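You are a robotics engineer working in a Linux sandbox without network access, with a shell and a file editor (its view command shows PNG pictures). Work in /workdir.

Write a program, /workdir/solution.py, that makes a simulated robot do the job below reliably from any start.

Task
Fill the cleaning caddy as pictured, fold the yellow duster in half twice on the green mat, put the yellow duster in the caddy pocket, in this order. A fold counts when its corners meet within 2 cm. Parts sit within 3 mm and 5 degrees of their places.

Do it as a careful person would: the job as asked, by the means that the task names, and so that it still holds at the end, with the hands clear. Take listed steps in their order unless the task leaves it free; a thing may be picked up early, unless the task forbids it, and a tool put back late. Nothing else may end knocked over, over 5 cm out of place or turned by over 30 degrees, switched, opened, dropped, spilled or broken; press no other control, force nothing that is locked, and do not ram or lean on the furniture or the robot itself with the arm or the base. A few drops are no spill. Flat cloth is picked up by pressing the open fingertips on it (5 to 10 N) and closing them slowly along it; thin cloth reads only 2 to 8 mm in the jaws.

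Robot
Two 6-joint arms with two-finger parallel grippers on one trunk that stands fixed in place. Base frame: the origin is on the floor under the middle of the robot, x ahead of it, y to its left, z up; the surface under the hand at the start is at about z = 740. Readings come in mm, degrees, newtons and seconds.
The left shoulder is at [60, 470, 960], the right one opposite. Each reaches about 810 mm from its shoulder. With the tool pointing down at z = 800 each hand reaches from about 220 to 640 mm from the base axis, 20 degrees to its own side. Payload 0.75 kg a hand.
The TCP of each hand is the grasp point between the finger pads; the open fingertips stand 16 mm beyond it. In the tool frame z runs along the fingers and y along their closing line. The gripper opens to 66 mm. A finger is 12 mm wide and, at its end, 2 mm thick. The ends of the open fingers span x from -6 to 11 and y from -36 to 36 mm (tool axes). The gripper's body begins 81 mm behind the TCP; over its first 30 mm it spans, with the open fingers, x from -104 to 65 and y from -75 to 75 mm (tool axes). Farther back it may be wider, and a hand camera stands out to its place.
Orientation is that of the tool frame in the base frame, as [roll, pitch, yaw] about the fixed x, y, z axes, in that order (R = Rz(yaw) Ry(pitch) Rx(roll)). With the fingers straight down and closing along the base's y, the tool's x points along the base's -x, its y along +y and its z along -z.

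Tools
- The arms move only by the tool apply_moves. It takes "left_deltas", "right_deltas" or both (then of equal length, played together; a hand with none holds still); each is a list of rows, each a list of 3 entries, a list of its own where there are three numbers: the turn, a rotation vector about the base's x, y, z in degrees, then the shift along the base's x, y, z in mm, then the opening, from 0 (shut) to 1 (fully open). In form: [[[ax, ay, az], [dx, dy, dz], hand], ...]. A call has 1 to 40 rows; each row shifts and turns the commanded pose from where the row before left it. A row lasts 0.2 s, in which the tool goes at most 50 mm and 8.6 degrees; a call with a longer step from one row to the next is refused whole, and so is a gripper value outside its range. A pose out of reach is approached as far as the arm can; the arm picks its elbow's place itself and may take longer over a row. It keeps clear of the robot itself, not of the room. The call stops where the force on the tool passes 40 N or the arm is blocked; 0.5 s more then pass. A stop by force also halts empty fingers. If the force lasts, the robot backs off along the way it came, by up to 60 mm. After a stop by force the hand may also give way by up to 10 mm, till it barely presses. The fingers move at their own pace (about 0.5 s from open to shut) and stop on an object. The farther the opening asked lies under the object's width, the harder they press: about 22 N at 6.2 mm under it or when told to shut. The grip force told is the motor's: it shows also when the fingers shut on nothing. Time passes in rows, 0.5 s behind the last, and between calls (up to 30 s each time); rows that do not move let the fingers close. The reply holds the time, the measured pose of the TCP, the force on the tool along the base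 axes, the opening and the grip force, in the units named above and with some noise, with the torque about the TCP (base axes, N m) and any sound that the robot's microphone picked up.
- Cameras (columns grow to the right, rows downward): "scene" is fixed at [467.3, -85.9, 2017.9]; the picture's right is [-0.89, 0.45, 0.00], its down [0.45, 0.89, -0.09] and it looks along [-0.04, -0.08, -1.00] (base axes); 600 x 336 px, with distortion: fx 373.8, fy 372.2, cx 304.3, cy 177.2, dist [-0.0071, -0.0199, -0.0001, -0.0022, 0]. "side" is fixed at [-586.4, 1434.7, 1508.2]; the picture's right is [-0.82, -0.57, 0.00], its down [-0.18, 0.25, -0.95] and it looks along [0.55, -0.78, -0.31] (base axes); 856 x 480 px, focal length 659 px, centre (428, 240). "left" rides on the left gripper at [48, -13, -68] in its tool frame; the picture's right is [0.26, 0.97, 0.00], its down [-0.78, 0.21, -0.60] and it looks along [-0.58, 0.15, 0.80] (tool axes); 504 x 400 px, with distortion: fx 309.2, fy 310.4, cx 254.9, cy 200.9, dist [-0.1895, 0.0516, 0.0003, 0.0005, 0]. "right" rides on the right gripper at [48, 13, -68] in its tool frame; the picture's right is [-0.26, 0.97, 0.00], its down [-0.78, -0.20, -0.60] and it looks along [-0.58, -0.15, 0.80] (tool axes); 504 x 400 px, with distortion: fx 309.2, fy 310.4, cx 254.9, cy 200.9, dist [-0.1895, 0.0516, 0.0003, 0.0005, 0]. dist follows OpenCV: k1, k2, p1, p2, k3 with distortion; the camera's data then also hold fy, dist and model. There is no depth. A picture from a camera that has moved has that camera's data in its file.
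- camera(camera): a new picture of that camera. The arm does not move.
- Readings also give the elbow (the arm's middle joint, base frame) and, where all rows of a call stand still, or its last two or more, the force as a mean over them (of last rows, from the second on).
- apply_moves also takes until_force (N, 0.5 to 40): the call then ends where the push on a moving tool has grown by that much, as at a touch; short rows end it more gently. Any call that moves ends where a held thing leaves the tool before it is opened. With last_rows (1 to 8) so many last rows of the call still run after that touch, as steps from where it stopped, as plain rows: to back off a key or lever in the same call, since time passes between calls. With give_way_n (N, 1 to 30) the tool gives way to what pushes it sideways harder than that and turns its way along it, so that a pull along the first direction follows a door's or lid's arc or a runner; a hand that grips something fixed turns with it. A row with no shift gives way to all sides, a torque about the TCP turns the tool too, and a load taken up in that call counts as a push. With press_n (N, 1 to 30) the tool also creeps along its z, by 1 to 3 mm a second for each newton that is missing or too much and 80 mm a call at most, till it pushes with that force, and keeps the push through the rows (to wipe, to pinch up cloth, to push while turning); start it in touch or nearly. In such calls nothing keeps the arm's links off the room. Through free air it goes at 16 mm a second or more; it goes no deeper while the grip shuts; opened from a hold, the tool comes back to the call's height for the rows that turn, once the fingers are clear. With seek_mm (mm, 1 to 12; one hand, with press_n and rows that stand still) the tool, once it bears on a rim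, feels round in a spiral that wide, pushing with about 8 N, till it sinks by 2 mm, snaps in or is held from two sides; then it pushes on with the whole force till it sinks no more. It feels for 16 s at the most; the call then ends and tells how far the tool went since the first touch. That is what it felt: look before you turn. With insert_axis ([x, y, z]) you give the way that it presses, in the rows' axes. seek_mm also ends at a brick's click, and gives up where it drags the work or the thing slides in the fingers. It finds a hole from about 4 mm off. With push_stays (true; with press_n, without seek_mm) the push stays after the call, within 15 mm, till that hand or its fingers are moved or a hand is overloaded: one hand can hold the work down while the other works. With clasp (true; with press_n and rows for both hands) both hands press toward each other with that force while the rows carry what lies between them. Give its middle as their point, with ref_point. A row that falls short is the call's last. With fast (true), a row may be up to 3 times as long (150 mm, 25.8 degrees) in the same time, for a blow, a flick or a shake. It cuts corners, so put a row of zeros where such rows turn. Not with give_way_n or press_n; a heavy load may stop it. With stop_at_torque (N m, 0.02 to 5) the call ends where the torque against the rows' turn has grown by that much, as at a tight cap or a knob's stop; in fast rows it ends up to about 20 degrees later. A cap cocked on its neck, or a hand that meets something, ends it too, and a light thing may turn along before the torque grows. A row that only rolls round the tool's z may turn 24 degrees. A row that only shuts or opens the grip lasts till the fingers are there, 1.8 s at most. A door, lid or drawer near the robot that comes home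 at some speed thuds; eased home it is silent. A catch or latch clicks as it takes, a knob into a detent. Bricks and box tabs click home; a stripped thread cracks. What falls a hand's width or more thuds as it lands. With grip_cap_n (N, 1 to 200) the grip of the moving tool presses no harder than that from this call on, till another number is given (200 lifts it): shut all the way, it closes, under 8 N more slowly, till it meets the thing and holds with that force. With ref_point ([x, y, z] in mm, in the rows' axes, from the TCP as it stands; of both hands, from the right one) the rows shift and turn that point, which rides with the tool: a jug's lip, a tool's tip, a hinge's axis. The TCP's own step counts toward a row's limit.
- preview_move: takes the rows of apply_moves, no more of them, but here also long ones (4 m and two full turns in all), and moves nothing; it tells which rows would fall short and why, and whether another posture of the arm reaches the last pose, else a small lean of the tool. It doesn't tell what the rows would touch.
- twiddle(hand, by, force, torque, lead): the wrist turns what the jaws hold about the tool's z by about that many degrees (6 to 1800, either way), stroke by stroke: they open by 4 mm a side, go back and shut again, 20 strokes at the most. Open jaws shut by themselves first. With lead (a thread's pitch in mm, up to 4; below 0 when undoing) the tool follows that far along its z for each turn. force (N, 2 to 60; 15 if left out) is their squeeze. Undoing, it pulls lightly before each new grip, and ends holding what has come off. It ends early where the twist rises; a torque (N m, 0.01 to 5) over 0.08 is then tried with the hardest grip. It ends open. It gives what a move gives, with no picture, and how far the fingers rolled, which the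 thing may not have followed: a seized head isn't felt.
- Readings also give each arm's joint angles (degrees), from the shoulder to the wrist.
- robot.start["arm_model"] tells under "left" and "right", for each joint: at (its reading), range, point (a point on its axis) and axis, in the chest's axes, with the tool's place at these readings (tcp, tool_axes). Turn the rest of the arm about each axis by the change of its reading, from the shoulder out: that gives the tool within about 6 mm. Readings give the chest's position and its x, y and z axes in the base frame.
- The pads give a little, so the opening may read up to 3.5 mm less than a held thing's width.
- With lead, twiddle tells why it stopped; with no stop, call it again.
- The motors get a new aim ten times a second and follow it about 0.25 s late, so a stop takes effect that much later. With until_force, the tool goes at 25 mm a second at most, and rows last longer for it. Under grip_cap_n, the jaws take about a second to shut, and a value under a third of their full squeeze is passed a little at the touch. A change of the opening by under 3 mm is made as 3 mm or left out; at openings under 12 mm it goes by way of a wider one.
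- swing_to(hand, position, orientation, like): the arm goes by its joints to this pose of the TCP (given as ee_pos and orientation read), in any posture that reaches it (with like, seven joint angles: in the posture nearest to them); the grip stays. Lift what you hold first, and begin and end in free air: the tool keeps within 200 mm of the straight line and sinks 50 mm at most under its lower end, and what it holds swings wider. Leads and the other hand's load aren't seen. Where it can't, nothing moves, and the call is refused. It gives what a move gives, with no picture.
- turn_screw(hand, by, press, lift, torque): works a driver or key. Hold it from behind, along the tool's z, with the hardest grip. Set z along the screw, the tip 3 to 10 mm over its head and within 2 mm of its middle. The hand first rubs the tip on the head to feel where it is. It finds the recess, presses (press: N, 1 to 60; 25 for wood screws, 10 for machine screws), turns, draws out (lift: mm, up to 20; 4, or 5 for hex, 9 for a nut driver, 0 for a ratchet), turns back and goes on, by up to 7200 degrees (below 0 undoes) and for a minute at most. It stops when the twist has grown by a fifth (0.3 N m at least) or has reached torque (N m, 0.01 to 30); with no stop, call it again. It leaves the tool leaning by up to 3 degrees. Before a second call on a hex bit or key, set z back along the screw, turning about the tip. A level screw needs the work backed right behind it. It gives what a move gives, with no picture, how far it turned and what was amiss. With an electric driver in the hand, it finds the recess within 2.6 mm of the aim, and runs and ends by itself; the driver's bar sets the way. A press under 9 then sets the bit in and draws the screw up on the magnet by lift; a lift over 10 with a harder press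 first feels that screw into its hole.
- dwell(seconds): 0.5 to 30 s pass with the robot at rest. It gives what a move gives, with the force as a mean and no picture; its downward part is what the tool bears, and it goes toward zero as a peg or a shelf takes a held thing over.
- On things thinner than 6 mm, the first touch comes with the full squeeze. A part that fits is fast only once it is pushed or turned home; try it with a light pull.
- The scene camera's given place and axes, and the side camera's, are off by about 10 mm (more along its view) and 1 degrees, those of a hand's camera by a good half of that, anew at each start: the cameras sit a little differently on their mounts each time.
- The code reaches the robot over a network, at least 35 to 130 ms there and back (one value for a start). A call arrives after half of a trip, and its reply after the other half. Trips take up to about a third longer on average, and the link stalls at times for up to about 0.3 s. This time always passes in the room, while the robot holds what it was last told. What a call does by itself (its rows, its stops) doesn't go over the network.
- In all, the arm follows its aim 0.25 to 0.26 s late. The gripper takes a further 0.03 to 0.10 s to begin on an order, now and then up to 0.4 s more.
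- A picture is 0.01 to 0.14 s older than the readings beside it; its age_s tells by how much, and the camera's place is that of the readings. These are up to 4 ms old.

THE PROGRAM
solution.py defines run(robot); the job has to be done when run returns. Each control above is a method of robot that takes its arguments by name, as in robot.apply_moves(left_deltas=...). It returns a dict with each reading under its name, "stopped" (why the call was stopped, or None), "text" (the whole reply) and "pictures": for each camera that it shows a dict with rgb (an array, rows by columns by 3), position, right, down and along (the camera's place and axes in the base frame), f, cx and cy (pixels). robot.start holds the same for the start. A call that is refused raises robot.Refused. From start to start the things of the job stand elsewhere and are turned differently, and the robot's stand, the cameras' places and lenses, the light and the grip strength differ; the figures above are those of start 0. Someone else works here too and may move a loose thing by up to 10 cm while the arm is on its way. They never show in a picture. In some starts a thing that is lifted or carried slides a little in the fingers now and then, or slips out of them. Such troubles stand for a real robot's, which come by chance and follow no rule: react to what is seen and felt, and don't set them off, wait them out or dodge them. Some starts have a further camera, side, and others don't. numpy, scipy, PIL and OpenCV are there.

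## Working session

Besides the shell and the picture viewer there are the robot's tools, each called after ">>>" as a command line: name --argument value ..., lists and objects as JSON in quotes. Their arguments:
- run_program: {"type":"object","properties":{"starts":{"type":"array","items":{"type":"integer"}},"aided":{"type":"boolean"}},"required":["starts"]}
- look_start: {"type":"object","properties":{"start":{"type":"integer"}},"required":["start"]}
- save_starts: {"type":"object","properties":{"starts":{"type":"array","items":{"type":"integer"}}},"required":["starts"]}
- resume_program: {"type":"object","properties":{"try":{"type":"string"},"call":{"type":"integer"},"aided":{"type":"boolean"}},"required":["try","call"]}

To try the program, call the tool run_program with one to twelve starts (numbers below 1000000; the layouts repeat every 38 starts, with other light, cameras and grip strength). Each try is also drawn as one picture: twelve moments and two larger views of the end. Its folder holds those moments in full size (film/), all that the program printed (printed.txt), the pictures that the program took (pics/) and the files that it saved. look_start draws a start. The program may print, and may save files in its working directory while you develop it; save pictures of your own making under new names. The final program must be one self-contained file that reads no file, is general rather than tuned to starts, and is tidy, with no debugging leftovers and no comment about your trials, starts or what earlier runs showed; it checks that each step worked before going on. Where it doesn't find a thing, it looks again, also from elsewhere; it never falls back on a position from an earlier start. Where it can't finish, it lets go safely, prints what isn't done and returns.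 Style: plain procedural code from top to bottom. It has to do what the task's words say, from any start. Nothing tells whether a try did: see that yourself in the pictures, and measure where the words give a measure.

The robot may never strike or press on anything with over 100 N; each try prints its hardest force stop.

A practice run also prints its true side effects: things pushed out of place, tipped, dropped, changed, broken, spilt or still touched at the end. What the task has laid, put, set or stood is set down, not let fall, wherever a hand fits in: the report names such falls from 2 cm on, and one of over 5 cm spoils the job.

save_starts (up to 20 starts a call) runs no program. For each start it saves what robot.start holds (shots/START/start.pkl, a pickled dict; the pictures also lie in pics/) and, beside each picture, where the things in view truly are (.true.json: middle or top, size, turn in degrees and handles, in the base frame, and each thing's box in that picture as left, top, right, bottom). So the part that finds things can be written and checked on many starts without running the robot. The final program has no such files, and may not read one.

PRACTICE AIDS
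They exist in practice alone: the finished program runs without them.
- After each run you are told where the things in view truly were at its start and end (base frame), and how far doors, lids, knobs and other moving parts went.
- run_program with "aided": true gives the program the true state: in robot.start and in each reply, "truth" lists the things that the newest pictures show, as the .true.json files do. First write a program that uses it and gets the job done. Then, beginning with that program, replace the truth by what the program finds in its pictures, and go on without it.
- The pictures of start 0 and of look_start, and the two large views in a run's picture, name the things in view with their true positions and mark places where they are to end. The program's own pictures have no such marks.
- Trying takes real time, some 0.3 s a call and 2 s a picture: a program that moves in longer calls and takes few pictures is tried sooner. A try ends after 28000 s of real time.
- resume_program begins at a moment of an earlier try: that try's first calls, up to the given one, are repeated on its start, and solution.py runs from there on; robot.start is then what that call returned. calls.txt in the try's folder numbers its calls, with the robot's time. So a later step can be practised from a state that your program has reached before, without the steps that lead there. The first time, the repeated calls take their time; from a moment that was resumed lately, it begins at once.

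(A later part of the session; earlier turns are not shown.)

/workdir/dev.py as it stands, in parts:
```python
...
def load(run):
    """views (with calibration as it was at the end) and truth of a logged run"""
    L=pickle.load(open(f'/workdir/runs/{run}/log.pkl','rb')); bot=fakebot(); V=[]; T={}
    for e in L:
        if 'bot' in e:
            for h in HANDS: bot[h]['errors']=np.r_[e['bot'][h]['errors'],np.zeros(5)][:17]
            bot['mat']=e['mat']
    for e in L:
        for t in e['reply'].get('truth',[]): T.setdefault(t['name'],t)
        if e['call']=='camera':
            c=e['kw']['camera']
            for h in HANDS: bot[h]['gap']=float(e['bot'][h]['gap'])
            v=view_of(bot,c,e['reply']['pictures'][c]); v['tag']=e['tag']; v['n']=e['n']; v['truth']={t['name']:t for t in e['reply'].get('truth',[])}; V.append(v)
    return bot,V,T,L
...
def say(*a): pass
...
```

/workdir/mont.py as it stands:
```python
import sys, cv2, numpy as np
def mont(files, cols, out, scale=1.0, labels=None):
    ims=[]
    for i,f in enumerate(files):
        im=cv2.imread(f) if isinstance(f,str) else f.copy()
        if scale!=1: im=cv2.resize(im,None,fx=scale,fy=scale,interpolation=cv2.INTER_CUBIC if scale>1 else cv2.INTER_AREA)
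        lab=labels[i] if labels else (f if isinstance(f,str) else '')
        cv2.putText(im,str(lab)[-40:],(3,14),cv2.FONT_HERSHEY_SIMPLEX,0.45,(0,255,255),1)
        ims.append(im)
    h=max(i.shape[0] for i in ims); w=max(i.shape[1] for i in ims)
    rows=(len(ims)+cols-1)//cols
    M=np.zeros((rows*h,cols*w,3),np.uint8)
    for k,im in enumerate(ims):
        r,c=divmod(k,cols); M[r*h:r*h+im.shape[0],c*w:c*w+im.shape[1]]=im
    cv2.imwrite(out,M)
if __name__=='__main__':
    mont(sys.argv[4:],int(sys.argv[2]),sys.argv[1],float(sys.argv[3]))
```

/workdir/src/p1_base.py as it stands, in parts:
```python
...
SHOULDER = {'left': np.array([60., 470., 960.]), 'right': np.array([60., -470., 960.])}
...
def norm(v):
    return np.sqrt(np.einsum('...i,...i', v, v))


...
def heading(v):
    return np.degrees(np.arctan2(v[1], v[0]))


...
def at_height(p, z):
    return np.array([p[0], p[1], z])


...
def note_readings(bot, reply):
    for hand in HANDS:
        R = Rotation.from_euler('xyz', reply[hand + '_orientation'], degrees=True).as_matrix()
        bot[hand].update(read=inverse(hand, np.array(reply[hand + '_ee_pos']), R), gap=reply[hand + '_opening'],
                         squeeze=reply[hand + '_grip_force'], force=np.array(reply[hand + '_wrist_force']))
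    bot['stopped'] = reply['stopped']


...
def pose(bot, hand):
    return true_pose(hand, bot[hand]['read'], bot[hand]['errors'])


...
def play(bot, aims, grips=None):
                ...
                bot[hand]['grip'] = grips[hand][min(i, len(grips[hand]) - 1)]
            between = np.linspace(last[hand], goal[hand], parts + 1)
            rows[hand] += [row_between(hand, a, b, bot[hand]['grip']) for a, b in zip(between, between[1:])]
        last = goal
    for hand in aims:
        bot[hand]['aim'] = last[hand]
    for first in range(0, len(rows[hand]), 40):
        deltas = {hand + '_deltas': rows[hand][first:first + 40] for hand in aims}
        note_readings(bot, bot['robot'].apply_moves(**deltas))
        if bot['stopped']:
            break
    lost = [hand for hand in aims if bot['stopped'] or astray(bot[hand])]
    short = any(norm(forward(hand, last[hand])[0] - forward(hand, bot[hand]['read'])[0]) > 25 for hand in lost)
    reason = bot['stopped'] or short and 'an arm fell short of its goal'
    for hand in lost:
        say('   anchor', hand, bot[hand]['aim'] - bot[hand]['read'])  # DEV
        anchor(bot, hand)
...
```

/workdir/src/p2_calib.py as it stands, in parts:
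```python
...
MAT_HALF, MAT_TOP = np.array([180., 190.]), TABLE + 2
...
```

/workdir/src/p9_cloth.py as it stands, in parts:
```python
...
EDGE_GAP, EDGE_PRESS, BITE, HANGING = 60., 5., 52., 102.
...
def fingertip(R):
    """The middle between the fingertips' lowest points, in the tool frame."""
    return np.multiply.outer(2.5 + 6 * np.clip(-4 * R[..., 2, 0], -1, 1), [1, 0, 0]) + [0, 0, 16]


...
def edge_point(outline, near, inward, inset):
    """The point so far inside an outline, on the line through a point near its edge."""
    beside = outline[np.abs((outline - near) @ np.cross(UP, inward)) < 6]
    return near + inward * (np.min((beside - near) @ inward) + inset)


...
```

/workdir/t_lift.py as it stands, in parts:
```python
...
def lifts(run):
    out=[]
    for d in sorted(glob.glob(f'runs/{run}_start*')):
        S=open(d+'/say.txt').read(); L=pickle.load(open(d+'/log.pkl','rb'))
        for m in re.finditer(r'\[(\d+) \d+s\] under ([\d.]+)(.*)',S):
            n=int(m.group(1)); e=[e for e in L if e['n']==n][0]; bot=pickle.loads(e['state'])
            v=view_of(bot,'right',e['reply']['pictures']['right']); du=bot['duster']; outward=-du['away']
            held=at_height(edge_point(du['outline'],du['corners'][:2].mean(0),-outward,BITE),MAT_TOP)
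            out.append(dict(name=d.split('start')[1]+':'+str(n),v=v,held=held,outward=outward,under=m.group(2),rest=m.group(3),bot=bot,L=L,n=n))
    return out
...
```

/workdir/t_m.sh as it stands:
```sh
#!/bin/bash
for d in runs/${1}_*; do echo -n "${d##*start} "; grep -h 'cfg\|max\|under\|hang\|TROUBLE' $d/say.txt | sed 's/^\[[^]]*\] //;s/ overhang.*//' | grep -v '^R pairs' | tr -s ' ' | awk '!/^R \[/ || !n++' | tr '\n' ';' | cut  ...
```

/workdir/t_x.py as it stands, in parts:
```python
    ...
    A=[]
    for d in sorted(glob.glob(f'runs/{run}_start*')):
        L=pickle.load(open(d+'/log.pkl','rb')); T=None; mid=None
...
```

```bash
cd /workdir; python3 t_lift.py 065; ls runs | cut -d_ -f1 | uniq -c | tail -28 | tr '\n' ' '; for r in 058 059 060 061 062; do echo "--$r"; ./t_m.sh $r | cut -c1-230; done
```

```text
     12 038      12 039      12 040      12 041      12 042      12 043      12 044      12 045      12 046      12 047      12 048      12 049      12 050      12 051      12 052      12 053       1 054       1 055      12 056      12 057      12 058      12 059      12 060      12 061      12 062      12 063      12 064      12 065 --058
168 cfg 0;R [ 5 11 6] [-3 3 -3] z749 max 11;under 0.00 [ 1. 95. 83. 78.];TROUBLE the duster's lowest layer was not caught;under 0.13 [71. 95. 80. 74.];hang [ 1. 33. 17. 1.] 4.5;R3 [ 6 10 6] [ -8 -5 -11] z754 max 15;
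170 cfg 0;R [ 5 10 3] [-4 1 -2] z749 max 11;under 0.00 [ 1. 78. 64. 25.];TROUBLE the duster's lowest layer was not caught;under 0.28 [ 83. 110. 112. 77.];hang [11. 36. 40. 4.] 4.2;R3 [-28 5 -11] [-60 -18 -9] z772 max 66;
7 cfg 0;R [ 8 11 4] [-4 -4 -7] z749 max 12;under 0.55 [ 70. 104. 89. 82.];hang [ -4. 24. -11. 3.] 3.5;R3 [13 13 7] [-4 -5 -9] z754 max 14;
155 cfg 1;R [5 9 2] [ 1 3 -2] z749 max 9;under 0.06 [ 63. 99. 103. 81.];hang [-7. 26. 28. 11.] 3.6;R3 [7 8 2] [ 8 14 11] z753 max 16;
175 cfg 1;R [4 9 3] [-5 -3 -4] z749 max 10;under 0.66 [ 70. 104. 74. 74.];hang [ 4. 32. 6. 5.] 3.6;R3 [ 9 19 17] [ -9 -11 -13] z752 max 22;
19 cfg 1;R [ 6 11 6] [-5 -9 -8] z749 max 15;under 0.16 [62. 86. 72. 68.];hang [-5. 10. 5. 0.] 4.3;R3 [ 7 14 9] [-1 -6 -8] z754 max 16;
162 cfg 2;R [6 8 7] [-2 6 -3] z749 max 10;under 0.00 [ 1. 87. 81. 53.];TROUBLE the duster's lowest layer was not caught;under 0.27 [ 72. 127. 101. 98.];hang [-2. 53. 29. 21.] 4.6;R3 [-4 -4 1] [-35 -12 -26] z763 max 35;
2 cfg 2;R [ 9 11 5] [-5 1 -7] z749 max 12;under 0.00 [ 1. 83. 77. 35.];TROUBLE the duster's lowest layer was not caught;TROUBLE stopped in row 11 (right hand): the force on the tool passed its limit at 40 N (the readings are from 
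22 cfg 2;R [ 3 11 4] [-5 2 1] z749 max 12;under 0.00 [ 1. 100. 88. 63.];TROUBLE the duster's lowest layer was not caught;under 0.48 [69. 82. 79. 76.];hang [-8. 7. 3. -3.] 4.5;R3 [ 1 5 -2] [-16 -9 -8] z750 max 17;
1 cfg 3;R [ 5 11 6] [-6 1 -4] z749 max 12;under 0.00 [ 1. 82. 80. 72.];TROUBLE the duster's lowest layer was not caught;under 0.47 [78. 81. 76. 82.];hang [ 8. 11. 6. 12.] 4.5;R3 [-12 -7 -10] [-19 -12 -8] z756 max 23;
154 cfg 3;R [ 8 14 7] [-2 -3 -5] z749 max 14;under 0.00 [ 1. 74. 71. 32.];TROUBLE the duster's lowest layer was not caught;under 0.51 [80. 87. 82. 93.];hang [ 5. 12. 7. 20.] 4.4;R3 [-17 -2 -5] [-28 -2 0] z757 max 34;
9 cfg 3;R [ 4 11 3] [-7 -3 -3] z749 max 12;under 0.00 [ 1. 80. 79. 70.];TROUBLE the duster's lowest layer was not caught;under 0.38 [71. 83. 76. 73.];hang [-19. -8. -9. -11.] 4.2;R3 [2 5 2] [-5 -5 4] z750 max 9;
--059
168 cfg 0;R [ 9 13 7] [-7 -1 -3] z749 max 13;under 0.00 [ 1. 96. 87. 79.];TROUBLE the duster's lowest layer was not caught;under 0.16 [ 69. 109. 103. 99.];hang [ 1. 35. 25. 27.] 4.5;R3 [-10 1 2] [37 42 41] z748 max 42;
170 cfg 0;R [ 7 10 2] [-4 1 -3] z749 max 11;under 0.00 [ 1. 81. 80. 59.];TROUBLE the duster's lowest layer was not caught;under 0.28 [ 80. 105. 83. 72.];hang [ 5. 31. 9. -1.] 4.6;R3 [ 8 11 1] [-17 -17 -18] z759 max 21;
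7 cfg 0;R [10 12 5] [-4 2 -3] z749 max 12;under 0.36 [61. 88. 76. 68.];hang [-12. 15. 5. 2.] 4.4;R3 [ 8 6 -5] [0 8 5] z754 max 15;
155 cfg 1;R [ 7 11 6] [-2 1 -1] z749 max 12;TROUBLE stopped in row 11 (right hand): the force on the tool passed its limit at 40 N (the readings are from after the stop); the commanded pose is now the measured one;TROUBLE stopped 
175 cfg 1;R [5 9 1] [ 2 2 -3] z749 max 10;TROUBLE stopped in row 10 (right hand): the force on the tool passed its limit at 40 N (the readings are from after the stop); the commanded pose is now the measured one;TROUBLE stopped in
19 cfg 1;R [ 6 11 4] [-3 -2 -3] z749 max 12;TROUBLE stopped in row 12 (right hand): the force on the tool passed its limit at 40 N (the readings are from after the stop); the commanded pose is now the measured one;TROUBLE stopped 
162 cfg 2;R [6 9 4] [-4 1 -6] z749 max 9;under 0.32 [76. 98. 89. 82.];hang [ 5. 20. 12. 10.] 4.2;R3 [13 15 10] [-3 -1 -9] z754 max 15;
2 cfg 2;R [ 5 10 7] [-4 0 -5] z749 max 11;under 0.26 [79. 98. 89. 88.];hang [-1. 25. 17. 14.] 4.6;R3 [ 1 4 -10] [ 1 7 11] z753 max 16;
22 cfg 2;R [5 9 3] [ 0 1 -1] z749 max 10;under 0.43 [ 91. 118. 113. 107.];hang [15. 45. 42. 34.] 4.3;R3 [ 3 7 -1] [3 7 8] z753 max 10;
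1 cfg 3;R [ 7 11 3] [-7 -2 -5] z749 max 12;under 0.39 [70. 94. 87. 75.];hang [-10. 24. 21. -0.] 3.6;R3 [ 9 14 14] [-14 -5 -8] z754 max 17;
154 cfg 3;R [10 14 9] [-9 -4 -8] z749 max 15;under 0.00 [ 1. 98. 95. 89.];TROUBLE the duster's lowest layer was not caught;under 0.25 [ 94. 110. 90. 87.];hang [18. 38. 13. 10.] 4.6;R3 [12 14 5] [-22 -16 -15] z754 max 25;
9 cfg 3;R [ 4 11 1] [-5 -1 -2] z749 max 11;under 0.00 [ 1. 101. 90. 85.];TROUBLE the duster's lowest layer was not caught;under 0.27 [81. 97. 91. 88.];hang [-4. 10. 1. 0.] 4.8;R3 [ 9 14 10] [ -8 -8 -10] z753 max 16;
--060
168 cfg 0;R [ 7 12 8] [-6 1 -5] z750 max 13;under 0.14 [68. 98. 87. 81.];hang [-24. 3. -8. -10.] 3.4;R3 [ 1 20 25] [ -3 -2 -13] z749 max 28;TROUBLE the duster does not lie neatly in the pocket;
170 cfg 0;R [ 9 12 5] [-9 -5 -8] z749 max 13;under 0.00 [ 1. 91. 85. 65.];TROUBLE the duster's lowest layer was not caught;under 0.24 [70. 96. 94. 77.];hang [-8. 25. 22. 4.] 6.8;R3 [-5 9 7] [-50 -17 -16] z760 max 50;
9 cfg 0;R [ 6 11 4] [-6 -2 -4] z749 max 12;under 0.30 [ 63. 104. 85. 70.];hang [-8. 10. -5. -7.] 3.5;R3 [ 6 18 18] [-4 -2 -5] z753 max 20;
155 cfg 1;R [6 9 3] [-5 -2 -2] z749 max 10;under 0.03 [ 1. 87. 77. 2.];TROUBLE the duster's lowest layer was not caught;under 0.00 [ -1. 106. 94. 82.];TROUBLE the duster's lowest layer was not caught;
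175 cfg 1;R [3 9 1] [ 0 -2 -5] z749 max 10;under 0.00 [ 1. 108. 78. 3.];TROUBLE the duster's lowest layer was not caught;TROUBLE an arm fell short of its goal;
19 cfg 1;R [ 5 11 1] [-10 -4 1] z749 max 13;under 0.01 [ 1. 86. 85. 3.];TROUBLE the duster's lowest layer was not caught;under 0.03 [77. 89. 86. 84.];TROUBLE the duster's lowest layer was not caught;
162 cfg 2;R [ 8 13 7] [-6 0 -4] z750 max 13;under 0.00 [ 1. 98. 91. 56.];TROUBLE the duster's lowest layer was not caught;under 0.21 [ 68. 113. 95. 72.];hang [ 0. 38. 19. 0.] 6.0;R3 [18 22 24] [-14 -8 -15] z748 max 29;
2 cfg 2;R [ 8 11 6] [ -4 -6 -10] z749 max 13;under 0.34 [58. 89. 88. 75.];hang [-34. 16. 3. -19.] 3.5;R3 [11 23 20] [ -9 -16 -18] z752 max 28;
22 cfg 2;R [ 7 11 4] [-6 -2 -3] z749 max 11;under 0.00 [ 1. 93. 78. 46.];TROUBLE the duster's lowest layer was not caught;under 0.38 [ 78. 104. 94. 79.];hang [10. 31. 21. 6.] 7.5;R3 [-10 12 11] [-55 -13 -10] z756 max 56;
1 cfg 3;R [ 8 13 6] [-10 -6 -8] z749 max 14;TROUBLE stopped in row 10 (right hand): the force on the tool passed its limit at 40 N (the readings are from after the stop); the commanded pose is now the measured one;TROUBLE stopped 
154 cfg 3;R [ 7 10 4] [-7 1 -4] z749 max 10;under 0.00 [ 1. 71. 67. 34.];TROUBLE the duster's lowest layer was not caught;under 0.16 [83. 92. 83. 76.];hang [-5. 17. 6. 2.] 4.6;R3 [ 2 14 9] [-43 -13 -15] z759 max 43;
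7 cfg 3;R [ 5 10 4] [-3 -2 -7] z749 max 10;TROUBLE stopped in row 10 (right hand): the force on the tool passed its limit at 40 N (the readings are from after the stop); the commanded pose is now the measured one;under 0.72 [72. 9
--061
162 cfg 0;R [4 9 4] [-3 2 -4] z749 max 10;under 0.39 [ 78. 101. 83. 81.];hang [10. 22. 15. 12.] 4.6;R3 [ 7 11 7] [ -5 -1 -11] z754 max 15;
168 cfg 0;R [ 8 13 8] [-6 -3 -6] z749 max 13;under 0.00 [ 1. 92. 69. 59.];TROUBLE the duster's lowest layer was not caught;
170 cfg 0;R [ 9 9 13] [ -4 0 -15] z749 max 21;under 0.18 [ 72. 103. 78. 79.];hang [-15. 12. 1. -8.] 4.1;R3 [18 32 34] [39 37 23] z756 max 50;
2 cfg 0;R [ 6 10 5] [ -1 -3 -13] z749 max 15;under 0.32 [52. 76. 56. 53.];hang [-16. 4. -12. -15.] 4.2;R3 [ 1 -19 -9] [-10 18 7] z757 max 35;
22 cfg 0;R [3 9 2] [-3 -1 -3] z749 max 9;under 0.19 [71. 83. 77. 75.];hang [-5. 12. 3. 5.] 4.5;R3 [ 7 14 10] [-5 -1 -7] z754 max 14;
9 cfg 0;R [ 9 11 5] [-3 -3 -7] z750 max 12;under 0.00 [ 1. 102. 98. 59.];TROUBLE the duster's lowest layer was not caught;
1 cfg 1;R [ 4 6 -1] [-2 3 1] z749 max 9;under 0.22 [ 62. 103. 71. 67.];hang [ 2. 35. 4. -1.] 4.2;R3 [14 16 16] [-4 1 -7] z753 max 18;
154 cfg 1;R [ 8 10 5] [-3 3 0] z749 max 10;under 0.09 [83. 96. 95. 92.];hang [ 8. 22. 22. 19.] 6.4;R3 [7 9 5] [4 8 5] z753 max 12;
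155 cfg 1;R [ 8 11 4] [-8 -7 -7] z749 max 13;under 0.08 [ 84. 100. 96. 92.];hang [12. 35. 30. 23.] 10.2;R3 [ 8 12 7] [-3 -3 -6] z754 max 12;
175 cfg 1;R [4 9 1] [-3 -2 -2] z749 max 10;under 0.21 [ 79. 100. 96. 85.];hang [-135. 27. 16. 4.] 7.9;R3 [-24 -1 9] [12 11 6] z749 max 34;
19 cfg 1;R [ 8 12 5] [-4 -2 -5] z749 max 13;under 0.06 [ 73. 116. 107. 99.];hang [ 9. 44. 36. 26.] 3.8;R3 [ 9 14 12] [-2 -2 -6] z753 max 15;
7 cfg 1;R [10 14 8] [-4 -3 -7] z750 max 14;under 0.25 [59. 93. 77. 70.];hang [-6. 21. 6. 4.] 8.4;R3 [10 12 9] [-7 0 -3] z753 max 12;
--062
162 cfg 0;R [ 5 10 2] [-4 1 -3] z749 max 11;under 0.42 [77. 96. 87. 83.];hang [-143. 23. 5. -14.] 7.4;R3 [28 5 25] [-56 -20 -29] z747 max 63;
168 cfg 0;R [ 6 11 8] [-1 5 -2] z749 max 12;under 0.00 [ 1. 111. 66. 62.];TROUBLE the duster's lowest layer was not caught;under 0.02 [80. 91. 84. 82.];TROUBLE the duster's lowest layer was not caught;under 0.00 [82. 90. 81. 85.];
170 cfg 0;R [ 7 11 6] [-6 -1 -6] z750 max 11;under 0.65 [67. 76. 70. 72.];hang [-2. 9. 1. 1.] 3.9;R3 [10 13 7] [-8 -3 -4] z753 max 14;
175 cfg 0;R [ 4 10 2] [-7 -1 -3] z749 max 10;under 0.51 [51. 95. 65. 64.];hang [-17. 21. -11. -7.] 6.9;R3 [ 9 15 12] [-13 -5 -11] z752 max 17;
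22 cfg 0;R [ 8 12 7] [-4 1 -5] z749 max 13;under 0.29 [ 81. 122. 86. 86.];hang [11. 49. 11. 12.] 4.3;R3 [33 38 36] [-36 -27 -38] z750 max 52;
9 cfg 0;R [ 8 13 6] [-5 -3 -5] z749 max 13;under 0.45 [ 88. 124. 124. 115.];hang [ 4. 38. 35. 26.] 3.8;R3 [14 16 14] [-3 -3 -8] z753 max 17;
0 cfg 1;R [ 5 10 4] [-9 -5 -6] z753 max 14;under 0.33 [ 72. 114. 110. 101.];hang [ 3. 42. 39. 28.] 4.6;R3 [ 6 10 7] [-5 0 0] z757 max 13;
11 cfg 1;R [ 7 12 4] [-9 -5 -4] z749 max 14;under 0.13 [ 90. 104. 95. 93.];hang [15. 30. 20. 19.] 3.4;R3 [ 7 12 8] [-11 -6 -5] z753 max 13;
16 cfg 1;R [ 7 12 7] [-5 -3 -4] z749 max 13;under 0.00 [70. 93. 87. 82.];TROUBLE the duster's lowest layer was not caught;under 0.00 [ 78. 103. 101. 96.];TROUBLE the duster's lowest layer was not caught;under 0.04 [ 84. 116. 118. 
2 cfg 1;R [10 13 5] [-8 -5 -8] z749 max 14;under 0.44 [66. 94. 86. 85.];hang [-3. 18. 11. 10.] 4.2;R3 [12 16 12] [-3 -4 -5] z754 max 16;
3 cfg 1;R [ 7 10 8] [-1 3 -7] z749 max 12;under 0.27 [ 90. 116. 104. 99.];hang [16. 41. 32. 25.] 4.1;R3 [ 7 11 8] [ 0 1 -5] z754 max 12;
5 cfg 1;R [ 7 11 4] [-7 0 -2] z749 max 11;under 0.03 [68. 79. 75. 74.];TROUBLE the duster's lowest layer was not caught;TROUBLE stopped in row 11 (right hand): the force on the tool passed its limit at 40 N (the readings are from 
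```

View /tmp/v.png

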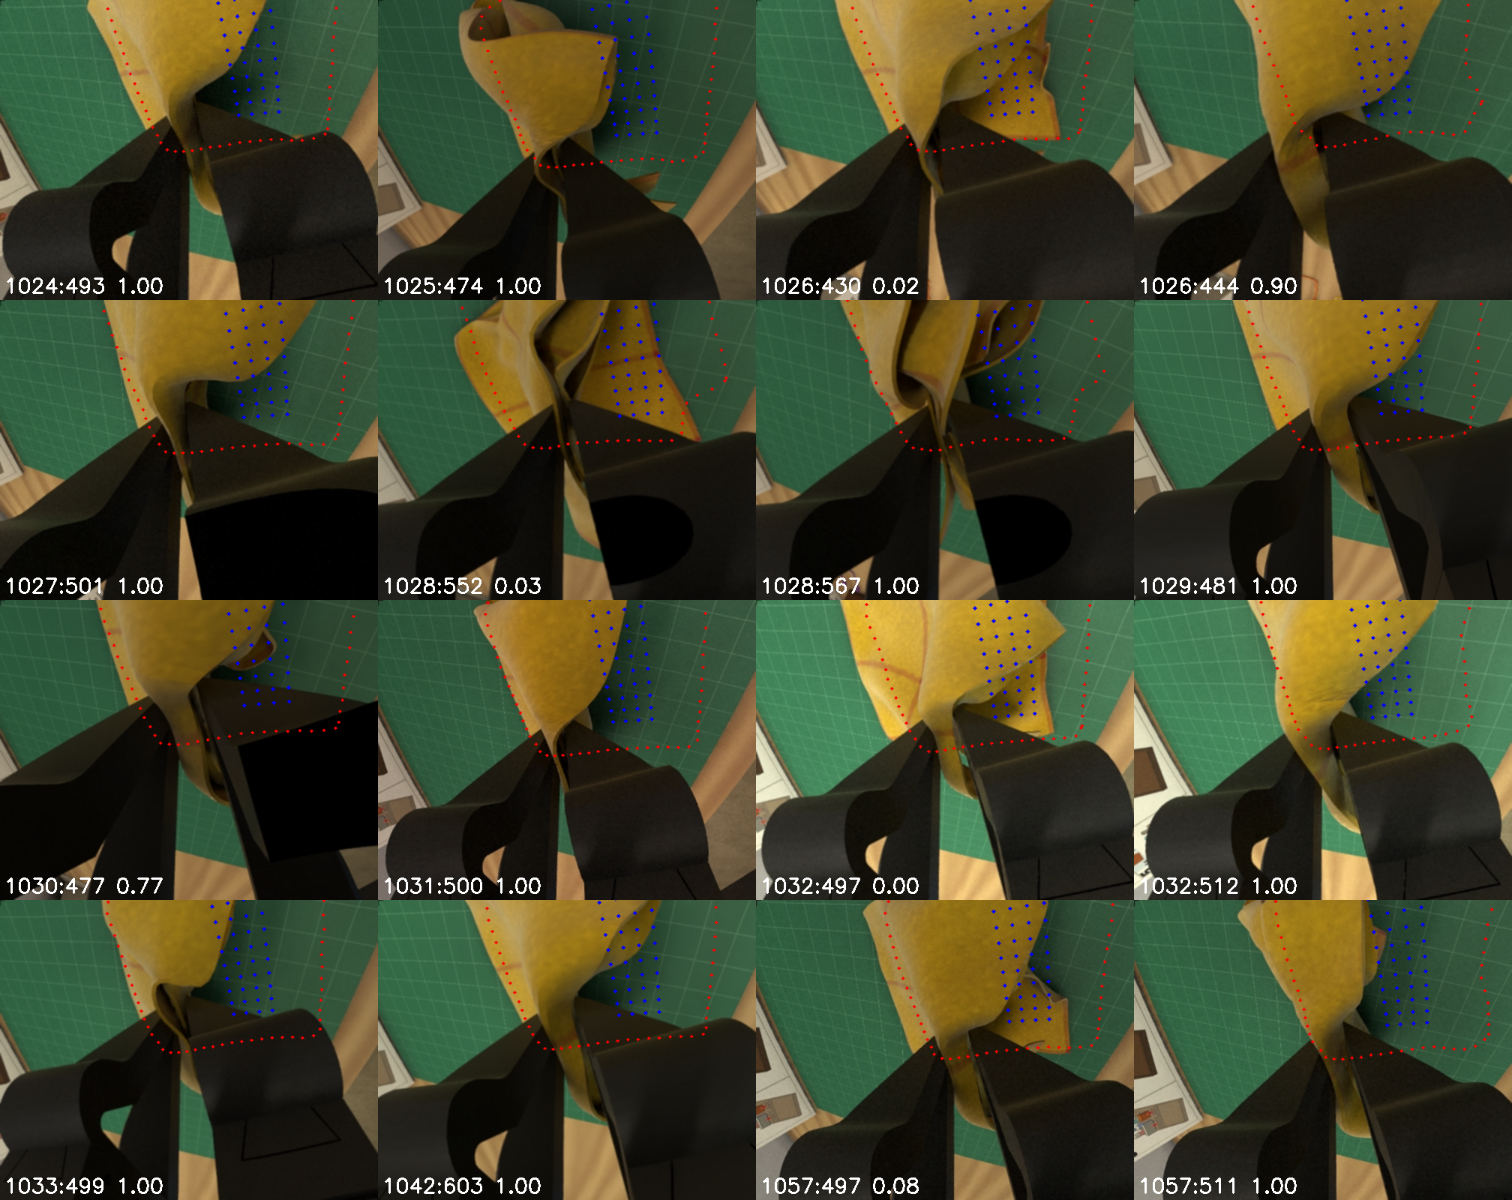

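```bash
cd /workdir; for r in 046 047 048 049 050 051 052 053 056 057 058 059 060 061 062; do d=$(ls -d runs/${r}_* | head -1); echo "--$r"; awk '/^def experiment/,0' $d/solution.py | grep -v "^$\|LIMIT\|quick_b\|STARTS\|say('cfg\|^def experiment\|persist" | cut -c1-260 | head -7; done
```

```text
--046
--047
    if k >= 1:
        CFG['leans2'] = (50, 25)
        CFG['drape'] = ((196, 150, 0, 15), (176, 120, 0, 15), (112, 104, .2, 20), (52, 60, .8, 30), (12, 14, 1, 30), (0, 11, 1, 30))
    if k == 2:
        CFG['leans1'] = (-15, 25)
--048
    CFG['leans2'] = (50, 25)
    CFG['drape'] = ((196, 150, 0, 15), (176, 120, 0, 15), (112, 104, .2, 20), (52, 60, .8, 30), (12, 14, 1, 30), (0, 11, 1, 30))
    CFG['leans1'] = [(30, 25), (45, 25), (60, 25)][k]
--049
    CFG['leans2'] = (50, 25)
    CFG['drape'] = ((196, 150, 0, 15), (176, 120, 0, 15), (112, 104, .2, 20), (52, 60, .8, 30), (12, 14, 1, 30), (0, 11, 1, 30))
    CFG['leans1'], CFG['inset'] = [((15, 25), 9), ((15, 25), 13), ((40, 25), 12), ((40, 25), 16)][k]
--050
    CFG['bite'], CFG['wiggle'] = [(41, (20, 36)), (41, (28, 42)), (31, None), (33, (22, 34))][k]
--051
    W = [(32, 45), (25, 37)]
    CFG['bite'], CFG['wiggle'], CFG['end'], CFG['h'] = [(45, W, 25, 42), (45, W, -35, 42), (45, [], -35, 25), (52, [(38, 52), (29, 43)], 25, 42)][k]
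--052
    CFG['cap'] = [2, 4, 8, -9][k]
--053
    CFG['s1'], CFG['b1'], CFG['tn'], CFG['tf'], CFG['lat'], CFG['bite'] = [(3, 1.5, -2, -5.5, 0, 36), (0, 2.5, -2, -5.5, -1, 36), (3, 0, 0, -3.5, 1, 38), (0, 0, 0, 0, 6, 41)][k]
--056
    CFG.update([dict(swing=-45, lat=20, bite=38), dict(swing=-22, lat=10, bite=40), dict(swing=25, lat=-3, bite=44), dict(lat=5, stage=[11, 16, 24])][k])
--057
    CFG['h'] = 30
    CFG.update([dict(swing=-45, lat=76, bite=40), dict(swing=-45, lat=48, bite=38), dict(swing=45, lat=-70, bite=43), dict(swing=45, lat=-42, bite=43)][k])
--058
    CFG.update([dict(lean=3.5), dict(press=4), dict(skew=20, bite=41), dict(skew=30, lean=4, bite=39, gap=55)][k])
--059
    CFG.update([dict(press=4), dict(press=4, lean=6, bite=47, gap=57), dict(press=5, bite=46, gap=54), dict(press=3, lean=6)][k])
--060
    CFG.update(bite=46, gap=54)
    CFG.update([dict(share=1, lean=6), dict(share=1, lean=8, peel=4), dict(share=.6, lean=6, press=5), dict(press=5)][k])
--061
    CFG.update(bias=4, press=5)
    CFG.update([dict(bite=42, gap=51, lean=5.2), dict(bite=52, gap=60, lean=4.2)][k])
--062
    CFG.update(press=5)
    CFG.update([dict(bite=58, gap=66, lean=3.8), dict(bite=52, gap=60, lean=4.2)][k])
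```

```bash
cd /workdir; cat > t_pin.py <<'EOF'
from dev import *
import re
for run in ('063','065'):
  for d in sorted(glob.glob(f'runs/{run}_start*')):
    S=open(d+'/say.txt').read(); L=pickle.load(open(d+'/log.pkl','rb')); E={e['n']:e for e in L}
    for m in re.finditer(r'\[(\d+) \d+s\] under ([\d.]+)(.*)',S):
        n=int(m.group(1)); e=E[n-2]; bot=pickle.loads(e['state']); du=bot['duster']; out=-du['away']
        held=at_height(edge_point(du['outline'],du['corners'][:2].mean(0),-out,BITE),MAT_TOP)
        s=''
        for k in (n-3,n-2):
            note_readings(bot,E[k]['reply']); p,R=pose(bot,'right'); g=bot['right']['gap']
            tips=[p+R@(fingertip(R)+[0,sg*g/2,0])-held for sg in (-1,1)]
            tips.sort(key=lambda t:t@out)
            s+=' | in %.0f z%.1f out %.0f z%.1f lean %.1f tilt %.1f F %s'%(tips[0]@out,tips[0][2],tips[1]@out,tips[1][2],np.degrees(np.arcsin(-R[:,2]@out)),np.degrees(np.arcsin(R[:,2]@du['left'])),bot['right']['force'].round())
        print(d[-4:],m.group(2),'g%.1f'%g,s,'dt %.1f'%(E[n-2]['clock']-E[n-3]['clock']))
EOF
python3 t_pin.py
```

```text
1012 0.67 g4.3  | in 0 z9.0 out 60 z4.5 lean 4.3 tilt 0.1 F [ 2.  3. -4.] | in 0 z3.0 out 5 z2.2 lean 11.0 tilt 0.3 F [-4. -4.  4.] dt 4.0Traceback (most recent call last):
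  File "/workdir/t_pin.py", line 11, in <module>
    note_readings(bot,E[k]['reply']); p,R=pose(bot,'right'); g=bot['right']['gap']
    ~~~~~~~~~~~~~^^^^^^^^^^^^^^^^^^^
  File "/workdir/src/p1_base.py", line 151, in note_readings
    R = Rotation.from_euler('xyz', reply[hand + '_orientation'], degrees=True).as_matrix()
                                   ~~~~~^^^^^^^^^^^^^^^^^^^^^^^
KeyError: 'left_orientation'
```

```bash
cd /workdir; cat > t_pin.py <<'EOF'
from dev import *
import re
for run in sys.argv[1:]:
  for d in sorted(glob.glob(f'runs/{run}_start*')):
    S=open(d+'/say.txt').read(); L=pickle.load(open(d+'/log.pkl','rb')); E={e['n']:e for e in L}
    for m in re.finditer(r'\[(\d+) \d+s\] under ([\d.]+)(.*)',S):
        n=int(m.group(1)); e=E[n-2]; bot=pickle.loads(e['state']); du=bot['duster']; out=-du['away']
        held=at_height(edge_point(du['outline'],du['corners'][:2].mean(0),-out,BITE),MAT_TOP)
        s=''
        ks=[k for k in range(n-8,n-1) if E[k]['call']=='apply_moves'][-2:]
        for k in ks:
            note_readings(bot,E[k]['reply']); p,R=pose(bot,'right'); g=bot['right']['gap']
            tips=[p+R@(fingertip(R)+[0,sg*g/2,0])-held for sg in (-1,1)]
            tips.sort(key=lambda t:t@out)
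            s+=' | in %.0f z%.1f out %.0f z%.1f lean %.1f tilt %.1f F %s'%(tips[0]@out,tips[0][2],tips[1]@out,tips[1][2],np.degrees(np.arcsin(-R[:,2]@out)),np.degrees(np.arcsin(R[:,2]@du['left'])),bot['right']['force'].round())
        print(d[-4:],m.group(2),'g%.1f'%g,s,'r %.0f'%norm((held-SHOULDER['right'])[:2]),'az %.0f'%heading(held-SHOULDER['right']))
EOF
python3 t_pin.py 063 065
```

```text
1012 0.67 g4.3  | in 0 z9.0 out 60 z4.5 lean 4.3 tilt 0.1 F [ 2.  3. -4.] | in 0 z3.0 out 5 z2.2 lean 11.0 tilt 0.3 F [-4. -4.  4.] r 453 az 47
1013 0.12 g8.0  | in -0 z10.8 out 59 z6.4 lean 4.2 tilt -0.0 F [-0.  1.  2.] | in -1 z2.6 out 7 z1.0 lean 10.9 tilt -0.1 F [-3. -3.  5.] r 489 az 51
1014 0.00 g7.2  | in 0 z9.5 out 60 z5.0 lean 4.2 tilt 0.2 F [2. 2. 2.] | in -2 z2.8 out 5 z1.4 lean 10.7 tilt -0.0 F [-4. -2.  4.] r 458 az 47
1014 0.60 g8.2  | in 0 z9.9 out 60 z5.5 lean 4.1 tilt -0.2 F [ 3.  4. -3.] | in -2 z3.2 out 6 z1.8 lean 10.4 tilt -0.0 F [-4. -3.  4.] r 468 az 45
1015 0.45 g5.4  | in 0 z10.7 out 60 z6.0 lean 4.5 tilt 0.2 F [1. 1. 4.] | in 0 z2.8 out 5 z1.8 lean 10.8 tilt 0.2 F [-4. -4.  4.] r 444 az 48
1016 0.22 g6.5  | in -0 z9.8 out 59 z5.4 lean 4.3 tilt -0.0 F [0. 1. 2.] | in -3 z6.0 out 4 z4.7 lean 11.2 tilt -0.1 F [-3. -5.  6.] r 483 az 51
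1017 0.81 g8.4  | in 0 z10.5 out 60 z6.2 lean 4.1 tilt 0.3 F [0. 2. 3.] | in -2 z3.6 out 6 z2.0 lean 10.9 tilt -0.0 F [-3. -3.  3.] r 450 az 47
1018 0.49 g6.7  | in 1 z10.8 out 61 z6.6 lean 4.0 tilt -0.0 F [0. 0. 2.] | in -2 z4.2 out 5 z2.9 lean 10.9 tilt -0.3 F [-2. -2.  4.] r 452 az 47
1020 0.00 g3.7  | in 0 z10.2 out 60 z5.7 lean 4.3 tilt 0.1 F [1. 2. 3.] | in -0 z5.1 out 3 z4.4 lean 10.8 tilt -0.1 F [-5. -3.  2.] r 447 az 47
1020 0.03 g8.1  | in -1 z10.5 out 59 z6.0 lean 4.3 tilt 0.1 F [1. 1. 3.] | in -2 z2.9 out 6 z1.4 lean 10.6 tilt -0.2 F [-3. -3.  2.] r 468 az 45
1021 0.39 g4.4  | in 0 z10.4 out 60 z6.2 lean 4.0 tilt -0.0 F [-4. -4.  1.] | in 1 z3.1 out 5 z2.3 lean 10.5 tilt -0.0 F [-3. -3.  4.] r 480 az 43
1022 0.05 g8.0  | in 0 z9.2 out 60 z4.9 lean 4.2 tilt -0.1 F [-3. -2.  2.] | in 2 z3.0 out 9 z1.6 lean 10.6 tilt -0.1 F [-1. -2.  2.] r 452 az 48
1023 0.48 g6.8  | in -1 z9.8 out 59 z5.5 lean 4.1 tilt 0.1 F [-4. -6.  1.] | in 0 z3.9 out 7 z2.6 lean 11.1 tilt 0.3 F [-2. -0.  5.] r 485 az 52
1024 1.00 g7.4  | in 0 z9.9 out 60 z5.6 lean 4.1 tilt 0.1 F [0. 1. 3.] | in -1 z3.4 out 7 z2.0 lean 10.9 tilt -0.1 F [-4. -4.  6.] r 487 az 52
1025 1.00 g3.6  | in 1 z10.0 out 61 z5.7 lean 4.1 tilt 0.0 F [ 0. -1.  3.] | in 1 z3.4 out 4 z2.7 lean 11.0 tilt -0.1 F [-3. -1.  4.] r 489 az 43
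1026 0.02 g4.8  | in -0 z10.5 out 60 z5.9 lean 4.4 tilt -0.0 F [1. 1. 2.] | in -0 z3.9 out 5 z3.0 lean 10.6 tilt 0.0 F [-3. -2.  3.] r 430 az 50
1026 0.90 g7.6  | in -1 z10.4 out 59 z5.6 lean 4.5 tilt 0.1 F [2. 1. 3.] | in -1 z4.9 out 6 z3.5 lean 10.5 tilt -0.0 F [-4. -5.  3.] r 453 az 49
1027 1.00 g5.3  | in -1 z11.5 out 59 z6.9 lean 4.4 tilt 0.4 F [ 3.  3. -3.] | in -2 z1.8 out 3 z0.7 lean 11.1 tilt 0.0 F [-2. -3.  5.] r 448 az 46
1028 0.03 g3.6  | in -0 z9.7 out 60 z5.3 lean 4.2 tilt -0.0 F [-0.  0. -3.] | in -0 z2.8 out 3 z2.1 lean 11.1 tilt -0.0 F [-4. -3.  5.] r 482 az 45
1028 1.00 g5.0  | in -0 z9.3 out 60 z4.8 lean 4.3 tilt 0.0 F [ 3.  2. -3.] | in -1 z3.3 out 4 z2.3 lean 10.9 tilt -0.2 F [-4. -2.  5.] r 495 az 45
1029 1.00 g8.0  | in 0 z10.3 out 60 z5.9 lean 4.2 tilt 0.1 F [-2. -3.  2.] | in -0 z3.0 out 8 z1.5 lean 10.7 tilt 0.2 F [-4. -3.  3.] r 449 az 48
1030 0.77 g7.5  | in 1 z10.0 out 60 z5.5 lean 4.3 tilt -0.1 F [-2. -1.  3.] | in -1 z3.4 out 6 z2.0 lean 11.2 tilt -0.3 F [-1. -1.  2.] r 486 az 51
1031 1.00 g4.2  | in -1 z10.5 out 59 z5.9 lean 4.4 tilt 0.1 F [1. 2. 3.] | in 1 z3.3 out 5 z2.5 lean 11.1 tilt -0.3 F [-3. -4.  2.] r 447 az 47
1032 0.00 g8.1  | in 1 z9.5 out 61 z5.0 lean 4.3 tilt 0.0 F [-1.  0.  2.] | in -1 z4.4 out 7 z2.8 lean 11.1 tilt -0.0 F [-4. -5.  3.] r 484 az 52
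1032 1.00 g4.8  | in -0 z10.3 out 60 z5.8 lean 4.3 tilt -0.0 F [-3. -1.  1.] | in 2 z2.3 out 7 z1.4 lean 10.8 tilt 0.0 F [-3. -4.  3.] r 507 az 50
1033 1.00 g4.0  | in 1 z9.8 out 60 z5.4 lean 4.2 tilt -0.1 F [0. 2. 2.] | in 0 z3.0 out 4 z2.3 lean 10.7 tilt -0.2 F [-4. -4.  4.] r 480 az 51
1042 1.00 g6.8  | in -0 z9.6 out 60 z5.2 lean 4.2 tilt -0.0 F [ 1. -1.  2.] | in -1 z2.9 out 6 z1.6 lean 10.9 tilt -0.1 F [-3. -2.  6.] r 481 az 43
1057 0.08 g8.0  | in 1 z9.7 out 61 z5.2 lean 4.3 tilt -0.2 F [1. 1. 2.] | in -2 z3.8 out 5 z2.3 lean 11.2 tilt -0.3 F [-3. -4.  3.] r 453 az 46
1057 1.00 g4.8  | in -0 z10.8 out 60 z6.4 lean 4.3 tilt 0.1 F [0. 1. 2.] | in -1 z4.2 out 3 z3.3 lean 11.0 tilt -0.1 F [-2. -1.  3.] r 475 az 45
```

```bash
cd /workdir; d=$(ls -d runs/056_* | head -1); grep -n "stage" -B3 -A10 $d/solution.py | grep -v "^--" | cut -c1-200 | head -70; ./t_m.sh 056 | grep "cfg 3" | cut -c1-220; d=$(ls -d runs/060_* | head -1); grep -n "CFG" $d/solution.py | cut -c1-240; for r in 040 041 042 043 044 045; do d=$(ls -d runs/${r}_* | head -1); echo "--$r"; awk '/^def experiment/,0' $d/solution.py | grep "CFG\|k =" | cut -c1-220 | head -4; done
```

```text
1704-JOINT_GIVE = np.array([.45, .28, .2, .2, .1, .2])  # degrees for each N m
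1705-PRESS, PINCH_GAP, SLACK = 6.5, 41., 4.
1706-DUSTER_HALF = 141.
1707:CFG = {'inset': 15, 'lift': 145, 'slack2': 0, 'leans1': (45, 25), 'leans2': (50, 25), 'bite': 41, 'lat': 4, 'wiggle': [], 'b1': 0, 's1': 0, 'tn': 0, 'tf': 0, 'h': 42, 'end': 25, 'swing': 0, 'stag
1708-       'drape': ((196, 150, 0, 15), (176, 120, 0, 15), (112, 104, .2, 20), (52, 60, .8, 30), (12, 14, 1, 30), (0, 11, 1, 30))}  # DEV
1709-# The folded duster: how far from its open corner it is held, the opening for that, and how far it then hangs down.
1710-CORNER_BITE, CORNER_GAP, HANGING = 41., 51., 154.
1711-
1712-
1713-def cloth_in_view(bot):
1714-    """A level grid of points over the table, and at which of them the scene camera sees the duster's yellow."""
1715-    grid, view = ground((150, -750), (900, 400), 1., MAT_TOP + 3), look(bot, 'scene')
1716-    rgb = sample(view['rgb'], project(view, grid))
1717-    red, blue = ratios(rgb)
1986-def drop_corner(bot, outward):
1987-    """Open the right hand so that its outer finger leaves the pleated corner room to unfold."""
1988-    p, R = pose(bot, 'right')
1989:    for gap in CFG['stage']:
1990-        follow(bot, {'right': [inverse('right', p, R)] * 3}, {'right': [gap / FULL_OPENING]})
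1991-    follow(bot, {'right': [inverse('right', p + outward * aside, R) for aside in (15, 25, 25)]}, {'right': [1]})
1992-    look(bot, 'right')  # DEV
1993-    move(bot, 'right', *raised('right', p + outward * 25, R, p[2] + 70), 8)
1994-
1995-
1996-def put_in_pocket(bot, duster):
1997-    """Carry the folded duster by all four corners, so that they stay together."""
1998-    outward = unit(duster['left'] - duster['away'])
1999-    reach = duster['outline'] @ outward
2241-def experiment(bot):
2242-    LIMIT[0] = 400
2243-    k = STARTS.index(START) % 4
2244:    CFG.update([dict(swing=-45, lat=20, bite=38), dict(swing=-22, lat=10, bite=40), dict(swing=25, lat=-3, bite=44), dict(lat=5, stage=[11, 16, 24])][k])
2245-    quick_bearings(bot)
2246-    say('cfg', k)
2247-    persist(lambda: advance_duster(bot), lambda: free_hands(bot), 3)
2248-
2249-
2250-STARTS = [3, 155, 162, 154, 170, 175, 0, 1, 7, 19, 22, 9]
1 cfg 3;R [ 9 13 6] [-10 0 -6] z749 max 13;under 0 251 [74. 87. 79. 73.];R3 [ 4 6 -7] [-16 1 -6] z755 max 17;
154 cfg 3;R [10 12 7] [-9 -1 -7] z749 max 13;under 0 252 [74. 92. 80. 74.];R3 [-1 8 5] [-17 1 -1] z763 max 24;
9 cfg 3;R [ 7 10 3] [-10 -2 -5] z749 max 13;under 0 252 [ 76. 104. 84. 75.];R3 [ 3 13 5] [-23 -3 -3] z760 max 24;
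1707:CFG = {'bite': 43, 'gap': 53, 'lat': 0, 'h': 30, 'press': 6.5, 'towards': 20, 'lean': 5, 'peel': 7, 'x2': -25, 'share': 0}  # DEV
1945:    crease = np.array([max(410, x + CFG['x2']), np.clip(-100, y - 65, y + 110), MAT_TOP])
1946:    plan = plan_halving(bot, points, heading(duster['left']), crease, CFG['towards'], 0, (50, 25))
1966:    lifted, h = held - outward * 60 + (HANGING + 35) * UP, CFG['h']
1967:    lifting = [(start, across, CFG['lean'], 0), (held - outward * 25 + 70 * UP, across, 0, 30), (lifted, across, 0, 30)]
1995:    gap = CFG['gap']
1996:    inner = at_height(edge_point(duster['outline'], duster['corners'][:2].mean(0), -outward, CFG['bite']), MAT_TOP + 3)
1997:    held = inner + outward * gap * CFG['share']
2000:    pinch(bot, plan, np.linspace(gap, 14, 8), CFG['press'], np.r_[held - plan['right'][0, :3], 0, CFG['peel'], 0, 0])
2232:    CFG.update(bite=46, gap=54)
2233:    CFG.update([dict(share=1, lean=6), dict(share=1, lean=8, peel=4), dict(share=.6, lean=6, press=5), dict(press=5)][k])
--040
    k = STARTS.index(START)
--041
    k = STARTS.index(START)
    CFG.update(inset=22, tries=3)
--042
    k = STARTS.index(START)
    CFG.update(VARIANTS[k % 4], tries=3, sweep=(5, 8, 11)[k % 3])
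    say('cfg', CFG['drag'], CFG['push'], CFG['sweep'])
--043
    k = STARTS.index(START)
--044
    k = STARTS.index(START)
    CFG.update(VARIANTS[k % 3], tries=3)
--045
    k = STARTS.index(START)
    CFG.update(VARIANTS[k % 3], tries=5, lean2=(25, 42)[k % 2])
    say('cfg', *VARIANTS[k % 3].values(), CFG['lean2'])
```

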